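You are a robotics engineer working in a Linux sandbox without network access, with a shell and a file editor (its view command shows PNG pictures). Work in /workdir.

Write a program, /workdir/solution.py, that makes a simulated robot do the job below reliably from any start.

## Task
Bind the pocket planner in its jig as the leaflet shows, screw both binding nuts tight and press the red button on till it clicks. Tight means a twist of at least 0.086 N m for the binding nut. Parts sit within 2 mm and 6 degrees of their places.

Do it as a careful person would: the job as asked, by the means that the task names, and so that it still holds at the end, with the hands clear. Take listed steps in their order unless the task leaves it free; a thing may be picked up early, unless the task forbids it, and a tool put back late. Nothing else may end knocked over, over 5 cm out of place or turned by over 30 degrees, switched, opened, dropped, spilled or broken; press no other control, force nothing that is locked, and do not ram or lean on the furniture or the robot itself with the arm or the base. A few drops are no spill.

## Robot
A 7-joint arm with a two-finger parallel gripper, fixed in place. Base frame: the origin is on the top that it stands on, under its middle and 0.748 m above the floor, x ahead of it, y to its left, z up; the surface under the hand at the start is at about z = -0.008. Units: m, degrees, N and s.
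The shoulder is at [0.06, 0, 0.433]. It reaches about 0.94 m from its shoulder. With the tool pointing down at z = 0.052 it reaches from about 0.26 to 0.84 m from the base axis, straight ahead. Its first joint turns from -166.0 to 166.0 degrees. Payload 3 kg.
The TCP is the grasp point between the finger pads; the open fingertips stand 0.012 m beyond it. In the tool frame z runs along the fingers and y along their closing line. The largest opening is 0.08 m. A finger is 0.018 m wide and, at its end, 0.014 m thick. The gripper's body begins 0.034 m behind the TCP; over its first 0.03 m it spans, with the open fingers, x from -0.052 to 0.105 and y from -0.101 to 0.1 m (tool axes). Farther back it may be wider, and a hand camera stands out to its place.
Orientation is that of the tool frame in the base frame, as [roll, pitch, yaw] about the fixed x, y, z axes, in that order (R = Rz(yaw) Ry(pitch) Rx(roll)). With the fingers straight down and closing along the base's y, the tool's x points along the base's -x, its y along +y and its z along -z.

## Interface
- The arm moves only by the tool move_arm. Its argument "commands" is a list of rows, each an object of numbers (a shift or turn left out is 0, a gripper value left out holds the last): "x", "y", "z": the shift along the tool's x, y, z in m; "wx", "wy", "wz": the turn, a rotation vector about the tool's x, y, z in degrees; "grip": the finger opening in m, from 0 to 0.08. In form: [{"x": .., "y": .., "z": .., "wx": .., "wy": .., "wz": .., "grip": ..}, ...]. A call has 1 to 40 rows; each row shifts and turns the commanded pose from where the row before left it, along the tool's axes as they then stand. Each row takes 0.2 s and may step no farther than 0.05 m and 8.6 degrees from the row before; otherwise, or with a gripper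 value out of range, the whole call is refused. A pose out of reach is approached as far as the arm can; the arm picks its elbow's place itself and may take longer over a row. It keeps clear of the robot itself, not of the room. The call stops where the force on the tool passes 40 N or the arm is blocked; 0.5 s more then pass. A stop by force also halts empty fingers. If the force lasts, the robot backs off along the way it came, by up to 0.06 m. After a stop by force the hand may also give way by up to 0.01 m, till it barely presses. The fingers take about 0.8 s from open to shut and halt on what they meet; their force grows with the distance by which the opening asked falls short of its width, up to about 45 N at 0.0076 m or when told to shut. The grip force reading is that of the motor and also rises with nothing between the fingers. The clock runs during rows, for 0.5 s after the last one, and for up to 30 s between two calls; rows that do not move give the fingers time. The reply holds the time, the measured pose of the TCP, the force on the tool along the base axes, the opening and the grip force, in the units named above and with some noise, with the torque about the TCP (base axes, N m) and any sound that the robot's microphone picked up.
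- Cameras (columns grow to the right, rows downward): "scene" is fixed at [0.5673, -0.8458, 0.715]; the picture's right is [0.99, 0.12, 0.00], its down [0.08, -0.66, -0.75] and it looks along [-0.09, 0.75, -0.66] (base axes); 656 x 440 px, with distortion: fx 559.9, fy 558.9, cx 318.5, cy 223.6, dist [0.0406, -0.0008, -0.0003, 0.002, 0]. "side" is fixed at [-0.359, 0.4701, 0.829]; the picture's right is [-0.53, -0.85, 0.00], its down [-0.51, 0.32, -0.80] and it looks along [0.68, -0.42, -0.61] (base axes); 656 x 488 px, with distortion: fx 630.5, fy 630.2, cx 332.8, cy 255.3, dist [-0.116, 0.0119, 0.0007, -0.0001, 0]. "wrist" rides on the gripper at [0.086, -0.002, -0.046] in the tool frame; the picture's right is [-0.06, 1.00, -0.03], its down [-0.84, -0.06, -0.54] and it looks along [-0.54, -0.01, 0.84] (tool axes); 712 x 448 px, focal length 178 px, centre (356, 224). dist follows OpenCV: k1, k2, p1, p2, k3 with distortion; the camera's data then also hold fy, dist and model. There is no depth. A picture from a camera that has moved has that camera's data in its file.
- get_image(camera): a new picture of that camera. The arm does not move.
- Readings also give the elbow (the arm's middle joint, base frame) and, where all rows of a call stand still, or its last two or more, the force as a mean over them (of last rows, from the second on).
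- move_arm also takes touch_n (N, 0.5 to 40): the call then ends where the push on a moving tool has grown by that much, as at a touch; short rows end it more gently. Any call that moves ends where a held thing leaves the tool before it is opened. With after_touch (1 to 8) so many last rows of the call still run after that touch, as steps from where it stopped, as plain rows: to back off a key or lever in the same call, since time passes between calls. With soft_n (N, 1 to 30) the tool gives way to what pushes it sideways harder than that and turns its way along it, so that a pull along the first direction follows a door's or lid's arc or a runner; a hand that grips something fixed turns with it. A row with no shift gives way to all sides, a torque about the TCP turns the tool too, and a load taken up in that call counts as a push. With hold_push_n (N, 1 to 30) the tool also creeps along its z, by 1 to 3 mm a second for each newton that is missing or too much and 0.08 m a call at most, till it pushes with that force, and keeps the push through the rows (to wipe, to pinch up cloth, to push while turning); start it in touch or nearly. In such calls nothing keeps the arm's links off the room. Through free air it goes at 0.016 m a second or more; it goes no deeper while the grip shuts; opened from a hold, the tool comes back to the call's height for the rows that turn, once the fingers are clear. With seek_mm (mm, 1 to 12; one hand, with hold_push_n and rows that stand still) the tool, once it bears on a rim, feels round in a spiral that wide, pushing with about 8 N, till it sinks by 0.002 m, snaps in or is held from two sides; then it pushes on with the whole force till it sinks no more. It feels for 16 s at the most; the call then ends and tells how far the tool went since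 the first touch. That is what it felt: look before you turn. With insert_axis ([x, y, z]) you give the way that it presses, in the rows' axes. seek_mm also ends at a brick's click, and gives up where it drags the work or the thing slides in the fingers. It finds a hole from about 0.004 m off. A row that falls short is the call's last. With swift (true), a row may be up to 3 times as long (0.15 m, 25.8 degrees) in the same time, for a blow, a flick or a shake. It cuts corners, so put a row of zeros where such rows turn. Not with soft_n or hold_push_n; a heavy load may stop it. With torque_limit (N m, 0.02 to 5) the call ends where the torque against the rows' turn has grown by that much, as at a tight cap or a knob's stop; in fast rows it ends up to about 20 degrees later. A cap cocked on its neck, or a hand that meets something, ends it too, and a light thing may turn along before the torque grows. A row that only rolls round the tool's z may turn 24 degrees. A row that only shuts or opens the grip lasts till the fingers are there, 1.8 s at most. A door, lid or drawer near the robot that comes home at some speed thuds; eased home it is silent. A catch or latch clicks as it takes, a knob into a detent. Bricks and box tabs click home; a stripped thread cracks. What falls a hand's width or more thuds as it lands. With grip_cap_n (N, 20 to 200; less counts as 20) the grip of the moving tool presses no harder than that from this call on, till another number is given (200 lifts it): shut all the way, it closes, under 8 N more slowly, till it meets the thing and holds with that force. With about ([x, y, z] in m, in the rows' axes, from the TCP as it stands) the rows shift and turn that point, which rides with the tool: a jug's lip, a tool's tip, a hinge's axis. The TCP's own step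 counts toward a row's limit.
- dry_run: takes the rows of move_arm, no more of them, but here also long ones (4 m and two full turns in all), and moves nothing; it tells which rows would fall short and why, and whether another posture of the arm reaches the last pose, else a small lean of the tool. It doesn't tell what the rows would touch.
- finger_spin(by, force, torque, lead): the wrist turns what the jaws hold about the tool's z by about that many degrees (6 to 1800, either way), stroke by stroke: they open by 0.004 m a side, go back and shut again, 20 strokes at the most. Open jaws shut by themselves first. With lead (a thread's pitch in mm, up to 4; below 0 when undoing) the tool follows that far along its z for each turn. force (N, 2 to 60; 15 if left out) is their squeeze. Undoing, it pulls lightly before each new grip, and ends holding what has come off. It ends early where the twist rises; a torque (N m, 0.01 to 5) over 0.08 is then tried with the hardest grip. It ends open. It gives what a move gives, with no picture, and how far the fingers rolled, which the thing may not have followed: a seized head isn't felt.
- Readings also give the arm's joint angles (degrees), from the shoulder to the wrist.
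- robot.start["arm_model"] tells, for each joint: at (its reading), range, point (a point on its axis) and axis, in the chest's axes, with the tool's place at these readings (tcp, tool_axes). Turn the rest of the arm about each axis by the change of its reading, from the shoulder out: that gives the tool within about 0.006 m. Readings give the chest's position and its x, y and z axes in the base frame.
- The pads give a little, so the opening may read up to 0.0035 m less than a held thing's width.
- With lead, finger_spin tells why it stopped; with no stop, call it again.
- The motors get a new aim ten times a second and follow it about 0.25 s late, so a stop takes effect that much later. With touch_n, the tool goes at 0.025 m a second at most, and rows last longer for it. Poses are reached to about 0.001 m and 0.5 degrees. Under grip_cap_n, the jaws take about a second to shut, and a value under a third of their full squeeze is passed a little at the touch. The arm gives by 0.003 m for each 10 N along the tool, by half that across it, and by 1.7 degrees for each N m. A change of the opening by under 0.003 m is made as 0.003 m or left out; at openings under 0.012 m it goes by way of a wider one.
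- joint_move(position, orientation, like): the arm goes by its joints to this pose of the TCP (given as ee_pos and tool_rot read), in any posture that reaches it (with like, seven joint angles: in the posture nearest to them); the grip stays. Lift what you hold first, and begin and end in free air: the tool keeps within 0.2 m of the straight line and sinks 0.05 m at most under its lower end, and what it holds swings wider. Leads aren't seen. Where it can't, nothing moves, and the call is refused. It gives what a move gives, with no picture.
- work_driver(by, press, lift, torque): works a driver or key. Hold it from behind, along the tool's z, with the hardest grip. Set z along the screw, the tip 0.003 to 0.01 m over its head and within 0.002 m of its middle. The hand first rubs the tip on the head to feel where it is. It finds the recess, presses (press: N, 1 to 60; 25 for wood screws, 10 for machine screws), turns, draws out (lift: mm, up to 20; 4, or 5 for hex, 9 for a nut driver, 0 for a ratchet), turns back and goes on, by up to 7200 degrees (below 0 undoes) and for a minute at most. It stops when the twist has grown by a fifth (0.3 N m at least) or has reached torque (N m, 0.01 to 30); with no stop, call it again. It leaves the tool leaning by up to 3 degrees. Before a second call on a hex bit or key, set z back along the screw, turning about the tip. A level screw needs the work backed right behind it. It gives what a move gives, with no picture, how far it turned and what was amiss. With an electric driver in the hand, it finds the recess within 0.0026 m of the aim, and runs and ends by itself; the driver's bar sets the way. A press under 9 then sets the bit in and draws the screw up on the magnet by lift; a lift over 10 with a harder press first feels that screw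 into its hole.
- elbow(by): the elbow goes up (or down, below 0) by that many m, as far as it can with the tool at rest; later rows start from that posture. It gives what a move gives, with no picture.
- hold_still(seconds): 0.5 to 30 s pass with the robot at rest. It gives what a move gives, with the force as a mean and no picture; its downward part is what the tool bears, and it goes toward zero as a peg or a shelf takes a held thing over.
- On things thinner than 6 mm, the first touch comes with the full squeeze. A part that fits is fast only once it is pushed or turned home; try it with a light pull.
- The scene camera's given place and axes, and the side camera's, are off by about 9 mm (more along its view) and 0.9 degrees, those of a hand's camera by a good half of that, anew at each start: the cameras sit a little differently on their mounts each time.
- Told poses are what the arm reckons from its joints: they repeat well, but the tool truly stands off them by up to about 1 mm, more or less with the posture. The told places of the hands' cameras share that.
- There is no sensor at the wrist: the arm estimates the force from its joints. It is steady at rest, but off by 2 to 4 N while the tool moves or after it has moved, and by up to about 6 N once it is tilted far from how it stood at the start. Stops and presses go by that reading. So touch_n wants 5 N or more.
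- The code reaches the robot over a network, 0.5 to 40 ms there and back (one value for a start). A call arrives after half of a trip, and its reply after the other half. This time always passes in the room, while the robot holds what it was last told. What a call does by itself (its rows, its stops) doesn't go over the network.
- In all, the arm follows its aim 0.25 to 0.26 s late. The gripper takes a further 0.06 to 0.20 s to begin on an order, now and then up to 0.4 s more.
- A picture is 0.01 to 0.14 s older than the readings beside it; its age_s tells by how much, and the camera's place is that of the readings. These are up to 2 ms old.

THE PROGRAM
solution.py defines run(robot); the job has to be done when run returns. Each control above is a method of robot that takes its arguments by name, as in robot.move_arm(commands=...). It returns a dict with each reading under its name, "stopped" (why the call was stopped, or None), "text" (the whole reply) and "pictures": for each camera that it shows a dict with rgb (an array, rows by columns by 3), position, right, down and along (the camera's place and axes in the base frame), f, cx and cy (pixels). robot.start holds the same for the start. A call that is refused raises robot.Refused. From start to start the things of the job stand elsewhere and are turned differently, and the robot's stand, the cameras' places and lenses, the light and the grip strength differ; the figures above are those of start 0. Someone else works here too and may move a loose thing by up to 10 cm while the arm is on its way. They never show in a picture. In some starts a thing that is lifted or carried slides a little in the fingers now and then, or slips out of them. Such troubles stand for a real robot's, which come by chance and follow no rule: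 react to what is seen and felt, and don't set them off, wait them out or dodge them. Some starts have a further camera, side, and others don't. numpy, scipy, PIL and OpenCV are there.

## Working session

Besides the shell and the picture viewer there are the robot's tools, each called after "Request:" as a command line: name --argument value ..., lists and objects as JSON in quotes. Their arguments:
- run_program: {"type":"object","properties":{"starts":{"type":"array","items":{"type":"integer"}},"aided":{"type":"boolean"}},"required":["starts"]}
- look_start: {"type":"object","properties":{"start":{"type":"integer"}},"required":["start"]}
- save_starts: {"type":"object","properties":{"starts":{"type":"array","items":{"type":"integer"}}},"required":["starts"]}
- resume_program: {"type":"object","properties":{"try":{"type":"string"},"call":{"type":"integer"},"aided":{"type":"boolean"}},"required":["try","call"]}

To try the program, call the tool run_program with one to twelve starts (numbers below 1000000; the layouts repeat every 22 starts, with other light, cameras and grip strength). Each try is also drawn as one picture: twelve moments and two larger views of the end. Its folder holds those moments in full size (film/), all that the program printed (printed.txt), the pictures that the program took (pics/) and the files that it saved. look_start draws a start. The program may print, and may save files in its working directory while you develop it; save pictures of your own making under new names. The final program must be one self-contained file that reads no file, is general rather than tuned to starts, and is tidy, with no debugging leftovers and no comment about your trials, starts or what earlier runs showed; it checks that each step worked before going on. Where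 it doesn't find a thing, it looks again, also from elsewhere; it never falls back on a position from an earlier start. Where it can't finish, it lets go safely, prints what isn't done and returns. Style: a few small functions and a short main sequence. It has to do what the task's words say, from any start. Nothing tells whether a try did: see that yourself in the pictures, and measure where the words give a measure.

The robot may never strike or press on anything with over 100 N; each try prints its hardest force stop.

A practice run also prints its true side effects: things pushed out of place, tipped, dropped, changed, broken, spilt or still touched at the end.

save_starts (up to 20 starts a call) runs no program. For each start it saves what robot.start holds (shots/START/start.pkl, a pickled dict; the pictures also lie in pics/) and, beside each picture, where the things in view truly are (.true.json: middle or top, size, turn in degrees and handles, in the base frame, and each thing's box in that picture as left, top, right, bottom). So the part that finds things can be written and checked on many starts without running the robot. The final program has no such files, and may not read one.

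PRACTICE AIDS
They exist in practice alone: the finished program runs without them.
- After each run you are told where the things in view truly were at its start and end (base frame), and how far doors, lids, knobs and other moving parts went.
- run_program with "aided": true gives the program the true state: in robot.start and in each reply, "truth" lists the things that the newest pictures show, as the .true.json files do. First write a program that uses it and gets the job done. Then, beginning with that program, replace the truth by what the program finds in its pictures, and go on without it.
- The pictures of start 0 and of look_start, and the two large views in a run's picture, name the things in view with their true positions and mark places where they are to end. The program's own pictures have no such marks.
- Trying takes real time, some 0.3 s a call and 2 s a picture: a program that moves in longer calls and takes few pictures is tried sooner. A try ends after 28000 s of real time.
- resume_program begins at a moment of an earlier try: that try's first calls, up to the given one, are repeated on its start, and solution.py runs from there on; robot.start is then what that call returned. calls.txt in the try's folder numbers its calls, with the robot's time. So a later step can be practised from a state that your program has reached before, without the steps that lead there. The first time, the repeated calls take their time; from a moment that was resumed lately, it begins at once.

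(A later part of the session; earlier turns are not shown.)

```bash
cd /workdir && ./lg.sh 047_start183 495 600; cat mkresume.py; cat lg.sh
```

```text
[495] held [ 0.1 -0.39 -0.64 0.13 -0.06 -0.05] 0.9333 0.6957
[498] held [-0.05 0.01 -0.36 -0.03 -0.11 0. ] 0.9496 0.6739
[499] lower left 1.027 height 31.51
[500] held [ 0.06 -0.05 -0.08 0.06 -0.22 0.04] 0.8917 0.3913
[500] down [-0.09 -0.38 0.9 0.06 -0.33 0.06]
[504] colours ['cover']
[507] sits [2.54 0.36 2.19] 0.2903 0.4902
[507] == binding nut
[516] fitting brass [ 389.19 -137.59 2.72] 0 0.9216 0.9095 0.9095 0
[516] fitting brass [ 449.86 -186.46 2.03] 0 0.9167 0.8614 0.8614 0
[516] fitting red [ 402.81 -174.61 2.46] 0 0.9014 0.8669 0.8669 0
[522] fitting red [ 402.91 -174.51 2.01] 0 0.9872 0.8939 0.8939 0
[522] fitting brass [ 389.44 -137.61 2.65] 0 0.9792 0.878 0.878 0
[522] fitting brass [ 449.11 -186.23 2.96] 0 0.8548 0.8486 0.8486 0
[522] found [ 389.44 -137.61 2.65] 0 6.862
[522] tray 0 [ 2.84 -0.7 -0.05] 0.7778 0.4077
[522] tray 2 [ 0.36 -0.17 0. ] 0.8908 0.8974
[524] plan 3 -90 8.538e-07 -1.422e-31
[532] sound 1 0.1
[532] floor True 1.055
[537] goal -90 0
[539] held [ 0.31 -0. 14.1 ] [-0.79 -3.59 14.1 ] 0.3 0.2558
[543] mount -0.1404 [-0.4, -2.0, 0.7] [-0.18 -0.5 2.75 -0. 0.3 0.03]
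[545] mount 0.1745 [-1.2, -1.6, 0.7] [ 0.34 -0.03 3.05 0.2 -0.2 0.03]
[547] mount 0.06947 [-0.5, -0.7, -1.0] [-0.18 -0.14 2.95 -0.2 -0. 0.13]
[549] held [ 0.31 -0. 14.1 ] [ 5.66 0.25 14.16] 0.6522 0.7849
[554] mount -4.736 [-0.7, -2.2, -0.6] [ 0.16 -0.21 -1.65 0.1 0.2 0.03]
[556] mount -4.279 [0.2, 0.0, -2.1] [ 0.35 0.04 -1.25 -0.1 -0.2 0.13]
[558] mount -4.299 [-1.6, -0.4, 0.9] [-0.43 0.49 -1.25 0. -0. -0.27]
[560] held [ 5.66 -0. 14.1 ] [ 6.02 -0.01 14.13] 0.7826 0.842
[566] mount -4.809 [-1.7, -0.8, 0.5] [-0.49 0.68 -1.75 0. -0.1 0.33]
[568] mount -4.924 [-1.7, -1.4, 1.4] [ 0.51 0.26 -1.85 -0.1 0. -0.17]
[570] mount -5.048 [-2.3, -0.2, 0.3] [ 0.04 0.07 -1.95 0.3 0.2 -0.17]
[572] held [ 5.66 -0. 14.1 ] [ 6.51 -0.33 14.16] 0.75 0.8011
[575] mount -4.373 [-2.3, -0.2, 1.5] [ 0.26 0.06 -1.35 -0.1 -0.3 -0.17]
[577] mount -4.33 [-1.0, -0.4, 0.2] [-0.51 0.5 -1.25 0.1 0.3 0.33]
[579] mount -4.195 [-1.5, -2.0, 1.3] [ 0.71 0.11 -1.15 -0.1 0. -0.07]
[581] held [ 5.66 -0. 14.1 ] [ 6.22 -0.01 14.11] 0.7917 0.8229
[581] TROUBLE the binding nut does not go on
[594] sits [ 1.91 -1.21 1.86] 0.3226 0.5409
[594] == binding nut
import sys,pickle,glob,numpy as np
jig,leaf,loose,trays,tints,mm,mount,P,e=pickle.load(open(f'tmp/B_{sys.argv[1]}.pkl','rb'))
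k=[i for i,x in enumerate(loose) if x[0]=='cover'][0];loose.pop(k);loose.insert(0,('cover',e))
s=''.join(open(f).read() for f in sorted(glob.glob('src/*.py')))
s+=f'''
def _survey(self):
    A=np.array
    self.jig,self.leaflet=A({jig.tolist()}),A({leaf.tolist()})
    self.loose=[(c,A(p)) for c,p in {[(c,p.tolist()) for c,p in loose]}]
    self.trays=list(zip((TRAY,TRAY,SMALL_TRAY),A({[p.tolist() for m,p in trays]})))
    self.tints={{c:A(t) for c,t in {[(c,t.tolist()) for c,t in tints.items()]}}}
    self.arm.calibration.mm,self.arm.calibration.mount={float(mm)},A({mount.tolist()})
    return DIVIDERS
Workplace.survey=_survey
_steps=steps
steps=lambda w,o: list(_steps(w,o))[:1]
'''+open('logwrap.py').read()
open('solution.py','w').write(s)
#!/bin/sh
# lg.sh RUN from to [width]
awk -v a=$2 -v b=$3 '{n=substr($1,2)+0} /^\[/ && n>=a && n<=b' runs/$1/log.txt | sed 's/ @.*//' | grep -vE 'settle|as much as|  jig |lined|check|\] st |STATE' | sed -E 's/ +/ /g; s/(side|offset|lean|roll|skew)=//g' | cut -c1-${4:-140}
```

```bash
cd /workdir && export PYTHONPATH=$PYTHONPATH:.:tmp && cat tmp/pp.py; cat tmp/dv.py | head -120; python3 tmp/pp.py 047_start183 3 200 160 538 548 559
```

```text
# pp.py RUN k w h idx... : crops round the TCP of the last picture at or before each index
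from dv import *
run=sys.argv[1];k,w,h=map(int,sys.argv[2:5]);L=load(run);c=calof(run)
ims=[]
for i in map(int,sys.argv[5:]):
    v=lview(L,i,c);u=v.pixels(apply(v.tool,(0.01,0,0.02)))
    im=cv2.resize(v.rgb[...,::-1],None,fx=k,fy=k,interpolation=cv2.INTER_CUBIC)
    im=cv2.getRectSubPix(im,(w,h),tuple(np.round(u*k)+.5));cv2.putText(im,str(i),(4,16),0,.6,(0,255,255),2);ims.append(im)
sheet(ims,max(1300//w,1))cat: tmp/dv.py: No such file or directory
```

```bash
cd /workdir && cat src/30_vision.py
```

```text
# ---------------------------------------------------------------- seeing

class Calibration:
    """How the hand camera truly sits, and how many metres a model's millimetre is."""

    def __init__(self):
        self.mount, self.mm = np.eye(4), 0.001


class View:
    """A picture and its camera; `blocks` are corner sets of what hides the scene in it."""

    def __init__(self, picture, calibration, blocks=()):
        self.rgb, self.focal, self.calibration = picture["rgb"], picture["f"], calibration
        self.centre = np.array([picture["cx"], picture["cy"]]) - 0.5
        self.told = shift(*picture["position"])
        axes = np.c_[picture["right"], picture["down"], picture["along"]]
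        self.told[:3, :3] = Rotation.from_matrix(axes).as_matrix()
        self.light = cv2.GaussianBlur((self.rgb.astype(np.float32) / 255) ** 2.2, (0, 0), 0.6)
        self.hidden = np.pad(np.zeros_like(self.rgb[3:-3, 3:-3, 0]), 3, constant_values=1)
        for corners in blocks:
            self.paint(self.hidden, corners, 5)

    @property
    def pose(self):
        return self.told @ self.calibration.mount

    def pixels(self, points):
        local = apply(inv(self.pose), points)
        return local[..., :2] / np.maximum(local[..., 2:], 0.005) * self.focal + self.centre

    def rays(self, pixels):
        return unit(at_height((pixels - self.centre) / self.focal, 1)) @ self.pose[:3, :3].T

    def paint(self, mask, points, rim):
        hull = cv2.convexHull(np.round(self.pixels(points)).astype(np.int32))
        cv2.fillConvexPoly(mask, hull, 1)
        cv2.polylines(mask, [hull], True, 1, rim)

    def silhouette(self, things, rim):
        """A mask of some things, each a model and its pose."""
        mask = np.zeros_like(self.hidden)
        for model, pose in things:
            for prism in model:
                self.paint(mask, apply(pose, prism_corners(prism) * self.calibration.mm), rim)
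        return mask

    def without(self, things, rim=3):
        view = copy(self)
        view.hidden = self.hidden | self.silhouette(things, rim)
        return view


def sample(image, pixels, how=cv2.INTER_CUBIC):
    grid = pixels.astype(np.float32).reshape(len(pixels), -1, 2)
    values = cv2.remap(image, grid, None, how, borderMode=cv2.BORDER_REPLICATE)
    return values.reshape(pixels.shape[:-1] + image.shape[2:])


def prism_edges(view, prism, frame):
    """Rows of point, direction and doubt (pixels) along the edges that face the camera."""
    eye = apply(inv(frame), place(view.pose))
    corners, height = prism.outline, prism.top - prism.bottom
    sides = np.roll(corners, -1, 0) - corners
    faces = ((eye[:2] - corners) * sides[:, ::-1]) @ [1, -1] > 0
    counts = np.maximum(norm(sides, axis=1) // 2.5, 1).astype(int)
    side = np.repeat(np.arange(len(sides)), counts)
    spots = corners[side] + sides[side] * np.concatenate([(np.arange(n) + 0.5) / n for n in counts])[:, None]
    top, bottom = at_height(spots, prism.top), at_height(spots, prism.bottom)
    along = at_height(unit(sides[side]), 0)
    wall = abs(unit(np.cross(top - eye, along))[:, 2]) * height * view.focal / norm(top - eye, axis=1)
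    wall *= faces[side]
    if not prism.solid:
        exits = spots + (eye[:2] - spots) * height / eye[2] - corners.mean(0)
        wall *= norm(exits, axis=1) < norm(spots - corners.mean(0), axis=1)
    wide, sharp = wall > 3, np.zeros(len(wall))
    rows = [np.c_[top, along, sharp][wide | (wall == 0) & (faces[side] | (eye[2] > prism.top))], np.c_[bottom, along, sharp][wide],
            np.c_[(top + bottom) / 2, along, wall / 2][~wide & (wall > 0)]]
    for i in np.nonzero(faces != np.roll(faces, 1))[0] if wall.max() > 6 and prism.solid else ():
        rows += [[[*corners[i], z, 0, 0, 1, 0]] for z in np.arange(prism.bottom + 2, prism.top - 1, 2)]
    return np.vstack(rows)


def model_edges(view, model, pose):
    """The unhidden edge points of a model: places, directions, doubts and prism numbers."""
    prisms = list(enumerate(model))[::-1]
    if (inv(pose) @ view.pose)[2, 3] < 0:
        pose = pose @ turn(x=180)
        prisms = [(number, prism._replace(bottom=-prism.top, top=-prism.bottom)) for number, prism in prisms[::-1]]
    frame = pose @ scaled(view.calibration.mm)
    hidden, rows = view.hidden.copy(), []
    for number, prism in prisms:
        edges = prism_edges(view, prism, frame)
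        if len(edges):
            edges = edges[sample(hidden, view.pixels(apply(frame, edges[:, :3])), cv2.INTER_NEAREST) == 0]
        rows.append(at_height(edges, number))
        if prism.solid:
            view.paint(hidden, apply(frame, prism_corners(prism)), 3)
    rows = np.vstack(rows)
    return apply(frame, rows[:, :3]), rows[:, 3:6] @ pose[:3, :3].T, rows[:, 6], rows[:, 7]


def prism_corners(prism):
    return np.vstack([at_height(prism.outline, z) for z in (prism.bottom, prism.top)])


def find_edges(view, points, directions, reach):
    """Seek each edge across its direction: unit normals, offsets (NaN for none) and contrasts."""
    pixels = view.pixels(points)
    along = unit(view.pixels(points + 1e-4 * directions) - pixels)
    across, steps = along[:, ::-1] * [-1, 1], np.arange(-reach - 1, reach + 1.1, 0.5)
    line = pixels[:, None] + across[:, None] * steps[:, None]
    before, middle, after = (sample(view.light, line + k * along[:, None]) for k in (-1, 0, 1))
    profile = np.maximum(before + middle + after, 0) / 3
    slope = profile[:, 2:] - profile[:, :-2]
    rise, level = norm(slope, axis=2), profile[:, 2:-2].mean(2) + 0.004
    left, peak, right = rise[:, :-2], rise[:, 1:-1], rise[:, 2:]
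    strength = peak / level ** 0.55
    good = (peak >= left) & (peak > right) & (strength > 0.03) & (peak > norm(after - before, axis=2)[:, 2:-2])
    merit = good * np.sqrt(strength) * np.exp(-0.5 * (steps[2:-2] / reach) ** 2)
    best = np.arange(len(points)), merit.argmax(1)
    offsets = steps[2:-2] + 0.25 * (left - right) / np.minimum(left - 2 * peak + right, -1e-9)
    contrast = np.tanh(2 * slope[:, 1:-1].mean(2) / level)
    return across, np.where(good[best], offsets[best], np.nan), contrast[best]


def edge_equations(view, model, pose, reach):
    """Rows of: slopes by pose (6), camera mount (6), scale and glare; offset, doubt, prism."""
    points, directions, doubts, numbers = model_edges(view, model, pose)
    if not len(points):
        return np.zeros((0, 17))
    across, offsets, contrast = find_edges(view, points, directions, reach)
    local, arms = apply(inv(view.pose), points), points - place(pose)
    pull = np.c_[across, -(across * local[:, :2]).sum(1) / local[:, 2]] * view.focal / local[:, 2:]
    world = pull @ view.pose[:3, :3].T
    return np.c_[world, np.radians(np.cross(arms, world)), -pull, np.radians(np.cross(pull, local)),
                 (arms * world).sum(1), -contrast, offsets + 0.1 * contrast, doubts, numbers]


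Fit = namedtuple("Fit", "pose body detail whole")


def fit(views, model, pose, rise=0.01, tilt=0.0, grow=0.0, reach=6, calibrate=False):
    """Fit a model to the views. `rise`, `tilt` and `grow` say how unsure its height, level and size are.

    The result tells which share of the edges was found: of its body, of its details and of the whole.
    """
    calibration = views[0].calibration
    freedom = np.r_[0.02, 0.02, rise, tilt, tilt, 20, np.repeat([0.005, 1], 3) * calibrate, grow, 0.1]
    total = np.zeros(14)
    for span in np.round(2 * np.geomspace(reach, 1.5, 6)) / 2:
        rows = np.vstack([edge_equations(view, model, pose, span) for view in views])
        found = rows[np.isfinite(rows[:, 14])]
        slopes, offsets, step = found[:, :14] * freedom, found[:, 14], np.zeros(14)
        for spread in np.geomspace(span, span / 5, 5):
            weighted = slopes.T / (spread ** 2 + found[:, 15] ** 2 + (offsets - slopes @ step) ** 2) / 4
            step = np.linalg.solve(weighted @ slopes + np.eye(14), weighted @ offsets - total)
        total[:13] += step[:13]
        step = step * freedom
        pose = shift(*place(pose) + step[:3]) @ turn(*step[3:6]) @ shift(*-place(pose)) @ pose
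        if calibrate:
            calibration.mount = calibration.mount @ shift(*step[6:9]) @ turn(*step[9:12])
            calibration.mm *= 1 + step[12]
        else:
            pose = pose @ scaled(1 + step[12])
    hits = abs(rows[:, 14] - rows[:, 13] * step[13]) < 0.65 + rows[:, 15] + 0.0002 * norm(rows[:, :3], axis=1)
    body = rows[:, 16] == 0
    return Fit(pose, *(hits[some].sum() / max(some.sum(), 20) for some in (body, ~body, body | ~body)))


def edge_field(view, plane, steps):
    """The edges on a grid in a plane, as complex numbers with doubled angles."""
    points = apply(plane, np.stack([*np.meshgrid(steps, steps), np.zeros((len(steps),) * 2)], -1))
    pixels = view.pixels(points)
    shade = cv2.GaussianBlur(np.log(sample(view.light, pixels, cv2.INTER_LINEAR) + 0.01), (0, 0), 1)
    slope = cv2.Sobel(shade, -1, 1, 0) + 1j * cv2.Sobel(shade, -1, 0, 1)
    slope = (slope - 0.6 * slope.mean(2, keepdims=True)) ** 2
    return slope.sum(2) / (abs(slope).sum(2) + 0.05) * (sample(view.hidden, pixels, cv2.INTER_NEAREST) == 0)


def search(view, model, plane, radius, count):
    """The poses on a plane, within `radius` of its origin, at which the model's outline matches best."""
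    mm, body = view.calibration.mm, model[0]
    size = norm(body.outline, axis=1).max()
    half = int(np.clip(size / 1.6, 10, 50))
    pitch = size * mm / half
    steps = np.arange(-radius - size * mm, radius + size * mm, pitch)
    field = edge_field(view, plane @ shift(z=body.top * mm), steps)
    field = np.dstack([field.real, field.imag]).astype(np.float32)
    outline = body.outline @ [1, 1j] * mm / pitch
    sides = np.roll(outline, -1) - outline
    spots = outline + sides * np.linspace(0.05, 0.95, 24)[:, None]
    yaws, scores = np.arange(0, 180 if len(outline) == 4 else 1, 3), []
    for spin in np.exp(1j * np.radians(yaws)):
        kernel, cells = np.zeros((2 * half + 1,) * 2, complex), np.round(spots * spin) + half * (1 + 1j)
        np.add.at(kernel, (cells.imag.astype(int), cells.real.astype(int)), -(sides * spin / abs(sides)) ** 2)
        kernel = np.dstack([kernel.real, kernel.imag]).astype(np.float32) / spots.size
        scores.append(cv2.matchTemplate(field, kernel, cv2.TM_CCORR))
    best, which = np.max(scores, 0), np.argmax(scores, 0)
    peaks = np.argwhere((best == cv2.dilate(best, np.ones((7, 7)))) & (best > 0.25))
    peaks = sorted(map(tuple, peaks), key=lambda peak: -best[peak])[:count]
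    return [plane @ shift(steps[j + half], steps[i + half]) @ turn(z=yaws[which[i, j]]) for i, j in peaks]


def quality(found):
    return found.body + found.detail


def tints_at(view, points):
    """The tint at each point, NaN where it is hidden."""
    pixels = view.pixels(points)
    shade = np.log(sample(view.light, pixels, cv2.INTER_LINEAR) + 0.01)
    tints = np.stack([shade[..., 0] - shade[..., 1], shade[..., 2] - shade[..., 1], shade.max(-1) / 4], -1)
    return np.where(sample(view.hidden, pixels, cv2.INTER_NEAREST)[..., None], np.nan, tints)


def sheet_tint(view, pose):
    """The tint of a sheet's face, and how patchy the face is."""
    face = at_height(list(product(range(-12, 21, 4), range(-42, 43, 6))), 2) * view.calibration.mm
    tints = tints_at(view, apply(pose, face))
    tints = tints[np.isfinite(tints[:, 0])]
    if len(tints) < len(face) / 2:
        return np.zeros(3), np.inf
    tint = np.median(tints, 0)
    return tint, np.percentile(norm((tints - tint)[:, :2], axis=1), 70) / (1 + norm(tint[:2]))


def see_tab(view, pose):
    """Where along its end a divider has its tab."""
    across = np.arange(-28, 29)
    tints = tints_at(view, apply(pose, np.c_[across, 0 * across - 54, 0 * across] * view.calibration.mm))
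    unlike = np.nan_to_num(norm(tints - sheet_tint(view, pose)[0], axis=1), nan=1)
    return int(across[5 + np.convolve(unlike, np.ones(11), "valid").argmin()])


def see_sheets(views, plane, radius):
    """Fits and tints of the sheets in some distant views, each sheet once."""
    seen, kept = [], []
    for view in views:
        for guess in search(view, PAGE, plane, radius, 24):
            found = max((fit([view], DIVIDER, pose, tilt=4, reach=3) for pose in both_ways([guess])), key=quality)
            seen.append((found, *sheet_tint(view, found.pose)))
    for found, tint, patchy in sorted(seen, key=lambda entry: -quality(entry[0]) - entry[0].body):
        if found.body > 0.7 and patchy < 0.2 and all(apart(found.pose, f.pose) > 0.03 for f, _ in kept):
            kept.append((found, tint))
    return kept


def distinctness(views, model, pose):
    """How well colour alone tells the model's silhouette from what is round it, from 0 to 1."""
    scores = []
    for view in views:
        mask = view.silhouette([(model, pose)], 1)
        near = np.nonzero(cv2.dilate(mask, np.ones((7, 7))) > view.hidden)
        if not 30 < mask[near].sum() < len(near[0]) - 30:
            return 0
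        shade = np.log(view.light[near] + 0.003)
        shade -= shade.mean(0)
        scores.append((shade @ np.linalg.lstsq(shade, mask[near], rcond=None)[0]).std() / mask[near].std())
    return np.mean(scores)


def on_rim(views, model, spot):
    """The pose near the spot in which a round model, lying on its rim, stands out best."""
    def pose(x):
        return shift(*spot + 0.003 * x[:3]) @ turn(z=30 * x[3]) @ turn(x=90) @ shift(z=-0.006)

    starts = [np.eye(5, 4) + [0, 0, 0, yaw] for yaw in range(0, 12, 2)]
    ends = [minimize(lambda x: -distinctness(views, model, pose(x)), start[0], method="Nelder-Mead",
                     options={"initial_simplex": start, "maxfev": 80}) for start in starts]
    return pose(min(ends, key=lambda end: end.fun).x)


def shows_bore(views, pose):
    """Whether the upper face of a fitting has a dark spot."""
    face = middle(pose) + at_height(list(product(np.linspace(-0.004, 0.004, 9), repeat=2)), 0.004)
    dark, usual = np.percentile([sample(view.light, view.pixels(face))[:, 0] + 0.002 for view in views], (10, 55), 1)
    return (dark / usual).mean() < 0.55


def see_fittings(views, planes, radius):
    """Colours and poses of the nuts and buttons in two views, be they upright, upside down or on their rims."""
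    seen, tried, kept = [], [], []
    for view, plane in product(views, planes):
        for guess, flip in product(search(view, [rod((0, 0), 8.2, 0, 3)], plane, radius, 5), (0, 1)):
            red = tints_at(view, apply(guess, [(0.005, 0, 0.003), (-0.005, 0, 0.003)]))[:, 0].mean() > 1.2
            part = BUTTON if red else NUT
            found = fit(views, part.model, guess @ turn(x=180 * flip) @ shift(z=-0.007), reach=4)
            edges = found.whole + 0.08 * flip - 0.5 * (flip != shows_bore(views, found.pose))
            seen.append((edges, distinctness(views, part.model, found.pose), part, found.pose))
    for edges, distinct, part, pose in sorted(seen, key=lambda entry: -entry[0] - 2 * entry[1]):
        if distinct > 0.6 and all(apart(pose, other) > 0.014 for other in tried):
            tried.append(pose)
            lying = on_rim(views, part.model, middle(pose)) if edges < 0.7 else pose
            say('    fitting', part.colour, place(pose) * 1e3, slant(pose), edges, distinct, distinctness(views, part.model, lying), bearing(lying[:3, 2]))
            if distinctness(views, part.model, lying) > max(distinct + 0.03, 0.8):
                kept.append((part.colour, lying))
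            elif edges + distinct > 1.4 or edges > 0.45 and distinct > 0.8:
                kept.append((part.colour, pose))
    return kept


def stereo_points(first, second):
    """Where the features that two views share are."""
    sift = cv2.SIFT_create(contrastThreshold=0.02)
    (spots, looks), (twins, twin_looks) = (sift.detectAndCompute(v.rgb, 1 - v.hidden) for v in (first, second))
    pairs = [a for a, b in cv2.BFMatcher().knnMatch(looks, twin_looks, k=2) if a.distance < 0.8 * b.distance]
    rays = first.rays(np.array([spots[pair.queryIdx].pt for pair in pairs]))
    others = second.rays(np.array([twins[pair.trainIdx].pt for pair in pairs]))
    base, normals = place(second.pose) - place(first.pose), np.cross(rays, others)
    depths = (np.cross(base, others) * normals).sum(1) / (normals ** 2).sum(1)
    return (place(first.pose) + rays * depths[:, None])[(abs(unit(normals) @ base) < 0.003) & (depths > 0.1)]


def leaning_plane(points, desk):
    """The leaning plane that holds the most points: origin on the desk, y up it, z out of its face."""
    a, b, c = points[np.random.default_rng(0).integers(len(points), size=(3, 1000))]
    normals = unit(np.cross(b - a, c - a))
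    near = (abs(((points[:, None] - a) * normals).sum(2)) < 0.004) & (abs(abs(normals[:, 2]) - 0.5) < 0.3)
    face = points[near[:, near.sum(0).argmax()]]
    if len(face) < 20:
        return None
    normal = np.linalg.svd(face - face.mean(0))[2][2]
    normal *= np.sign(normal[2])
    pose = shift(*face.mean(0)) @ turn(z=bearing(normal) + 90) @ turn(x=np.degrees(np.arccos(normal[2])))
    return pose @ shift(y=(desk - pose[2, 3]) / pose[2, 1])


def read_dividers(views, leaflet):
    """The colours that steps 4, 6, 8, 10 and 12 add after the cover of step 2, or None if they can't be read."""
    steps = np.array([(0, 0.248), (0.142, 0.248), (-0.142, 0.159), (0, 0.159), (0.142, 0.159), (-0.142, 0.248)])
    patches = (steps[:, None] + list(product((-0.005, 0, 0.005), repeat=2))).reshape(-1, 2)
    paper = apply(leaflet, at_height(list(product(np.arange(-0.1, 0.1, 0.01), np.arange(0.1, 0.28, 0.01))), 0))
    whites = [np.nanmedian(tints_at(view, paper), 0) for view in views]
    inks, readings = np.exp(1j * np.radians(list(INKS.values()))), {}
    for size, y in product(np.arange(0.8, 1.21, 0.025), np.arange(-0.012, 0.013, 0.004)):
        points = apply(leaflet, [at_height(patches * size + (x, y), 0) for x in np.arange(-0.2, 0.25, 0.004)])
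        hues = np.nan_to_num([tints_at(view, points) - white for view, white in zip(views, whites)]) @ [1, 1j, 0]
        costs = abs((hues / np.maximum(abs(hues), 0.8)).reshape(len(views), -1, 6, 9, 1) - inks).mean(3)
        for cost in costs.min(0):
            order = tuple(linear_sum_assignment(cost[:5, :5])[1])
            readings[order] = min(readings.get(order, 1), cost[range(6), [*order, 5]].mean())
    order = min(readings, key=readings.get)
    best, second = sorted([*readings.values(), 1])[:2]
    say('read', round(best, 2), round(second, 2), np.array(order))
    return [DIVIDERS[index] for index in order] if best < min(0.4, second - 0.1) else None
```

```bash
cd /workdir && export PYTHONPATH=$PYTHONPATH:.:tmp && cat dv.py | head -120; python3 tmp/pp.py 047_start183 4 430 400 538 548 559
```

```text
"""offline helpers: loads src/*.py into this namespace"""
import glob,pickle,time,sys,json,os
for _f in sorted(glob.glob('/workdir/src/[0-8]*.py')): exec(compile(open(_f).read(),_f,'exec'))
say=print
np.set_printoptions(suppress=True,linewidth=200,precision=3)
def toolT(r):
    T=shift(*r['ee_pos']);T[:3,:3]=Rotation.from_euler('xyz',r['tool_rot'],degrees=True).as_matrix();return T
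def hblocks(T,w):
    B=[[(x,s*(w/2+y),z) for x in(-.0095,.0095) for y,z in((0,.012),(.014,.012),(0,-.04),(.028,-.04))] for s in(1,-1)]
    B.append(list(product((-.03,.02),(-.1,.1),(-.033,-.04))))
    return [apply(T,b) for b in B]
def mkview(l,cal): return View(l[1]['pictures']['wrist'],cal,hblocks(toolT(l[0]),l[0]['opening']))
def overlay(v,items,k=2,box=None):
    im=cv2.resize(v.rgb[...,::-1],None,fx=k,fy=k,interpolation=cv2.INTER_CUBIC);U=[]
    for model,pose in items:
        P,Dn,db,nu=model_edges(v,model,pose)
        if not len(P): continue
        _,off,_=find_edges(v,P,Dn,1.5)
        for u,o,d in zip(v.pixels(P),off,db):
            U.append(u);cv2.circle(im,tuple(np.round(((u+.5)*k-.5)*16).astype(int)),12,(0,255,0) if abs(o)<.9+d else (255,0,255),-1,cv2.LINE_AA,4)
    if box:
        c=(np.min(U,0)+np.max(U,0))/2*k if U else np.array(im.shape[1::-1])/2
        im=cv2.getRectSubPix(im,box,tuple(np.round(c)+.5))
    return im
def sheet(ims,cols,out='tmp/a.png'):
    h=max(i.shape[0] for i in ims);w=max(i.shape[1] for i in ims)
    ims=[np.pad(i,((0,h-i.shape[0]),(0,w-i.shape[1]),(0,0))) for i in ims];ims+=[ims[0]*0]*(-len(ims)%cols)
    cv2.imwrite(out,np.vstack([np.hstack(ims[i:i+cols]) for i in range(0,len(ims),cols)]))
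def load(run):
    return pickle.load(open(sorted(glob.glob(f'/workdir/runs/{run}*'))[0]+'/log.pkl','rb'))
def lastpose(L,i):
    while 'ee_pos' not in L[i][2] or L[i][0]=='dry_run': i-=1
    return L[i][2]
def lview(L,i,cal):
    while L[i][0]!='get_image': i-=1
    v=mkview((lastpose(L,i),L[i][2]),cal);v.tool=toolT(lastpose(L,i));return v
def err(a,b):
    d=inv(b)@a; return np.r_[place(d)*1e3,rotvec(d)].round(2)
def state(run):
    st=eval([l for l in open(sorted(glob.glob(f'/workdir/runs/{run}*'))[0]+'/log.txt') if 'STATE' in l][0].split('STATE ')[1])
    c=Calibration();c.mount=np.array(st[3]);c.mm=st[4];return c,np.array(st[0])
def crop(v,p,k=5,w=56):
    u=v.pixels(np.array(p));im=cv2.resize(v.rgb[...,::-1],None,fx=k,fy=k,interpolation=cv2.INTER_CUBIC)
    return cv2.getRectSubPix(im,(w*k,w*k),tuple(np.round(u*k)+.5))
def calwork(run):
    st=eval([l for l in open(f'/workdir/runs/{run}/log.txt') if '] CAL' in l][0].split('CAL ')[1])
    class A: calibration=Calibration()
    w=Workplace(A);w.jig,w.leaflet,w.seat,A.calibration.mount=map(np.array,st[:4]);A.calibration.mm=st[4];return w
def logidx(run,key): return [int(l[1:l.index(']')]) for l in open(f'/workdir/runs/{run}/log.txt') if l[0]=='[' and key in l]
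def dwork(d):
    class A: calibration=Calibration()
    A.calibration.mm,A.calibration.mount=d['mm'],d['mount'];w=Workplace(A);w.jig=d['jig'];return w
def leaf(w,views):
    points = np.vstack([stereo_points(*pair) for pair in zip(views, views[1:])])
    points = points[(points[:, 2] > w.desk + 0.05) & (norm(points - place(w.jig), axis=1) < 0.5)]
    w.leaflet=leaning_plane(points, w.desk);return w.leaflet
def surveyed(run,L=None):
    """Workplace as after take_stock (jig pose re-fitted from the calibration views), and the 9 views"""
    L=L or load(run);run=os.path.basename(sorted(glob.glob(f'/workdir/runs/{run}*'))[0])
    st=eval([l for l in open(f'runs/{run}/log.txt') if '] st ' in l][0].split('] st ')[1])
    c=Calibration();c.mount=np.array(st[3]);c.mm=st[4]
    class A: calibration=c
    w=Workplace(A);w.jig,w.leaflet=np.array(st[0]),np.array(st[1])
    i=logidx(run,'stock')[0];V=[lview(L,k,c) for k in [k for k in range(i) if L[k][0]=='get_image'][-9:]]
    w.see_jig(V[1]);w.take_stock(V[-3:]);return w,V
def quiet(): globals()['say']=lambda *a:0
def dsurvey(d):
    w=dwork(d);V=[mkview(l,w.arm.calibration) for l in d['cal']+d['over']];leaf(w,V[6:9])
    w.jig=facing(max((fit(V[:2],JIG,g,rise=0) for g in search(V[0],JIG,w.jig,.02,3)),key=quality).pose,w.leaflet)
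    assert w.take_stock(V[6:]);return w,V
def calof(run):
    import re
    l=[l for l in open(f'/workdir/runs/{run}/log.txt') if '] cal ' in l][-1];g=[np.array(x.split(),float) for x in re.findall(r'\[([^\]]*)\]',l)[1:4]]
    c=Calibration();c.mm=float(l.split()[2])/1e3;c.mount=shift(*g[1]/1e3)@turn(*g[2]);return c
def calls(L,a,b):
    for i in range(a,b):
        n,k,o=L[i]
        if 'ee_pos' in o and n!='dry_run': print(i,n[:5],len(k.get('commands',[])),*[str(o.get(x)).replace(' ','') for x in ('ee_pos','tool_rot','ft_force','wrist_torque','opening')],np.round(o['joint angles']).astype(int),(o.get('stopped') or '')[:60])
```

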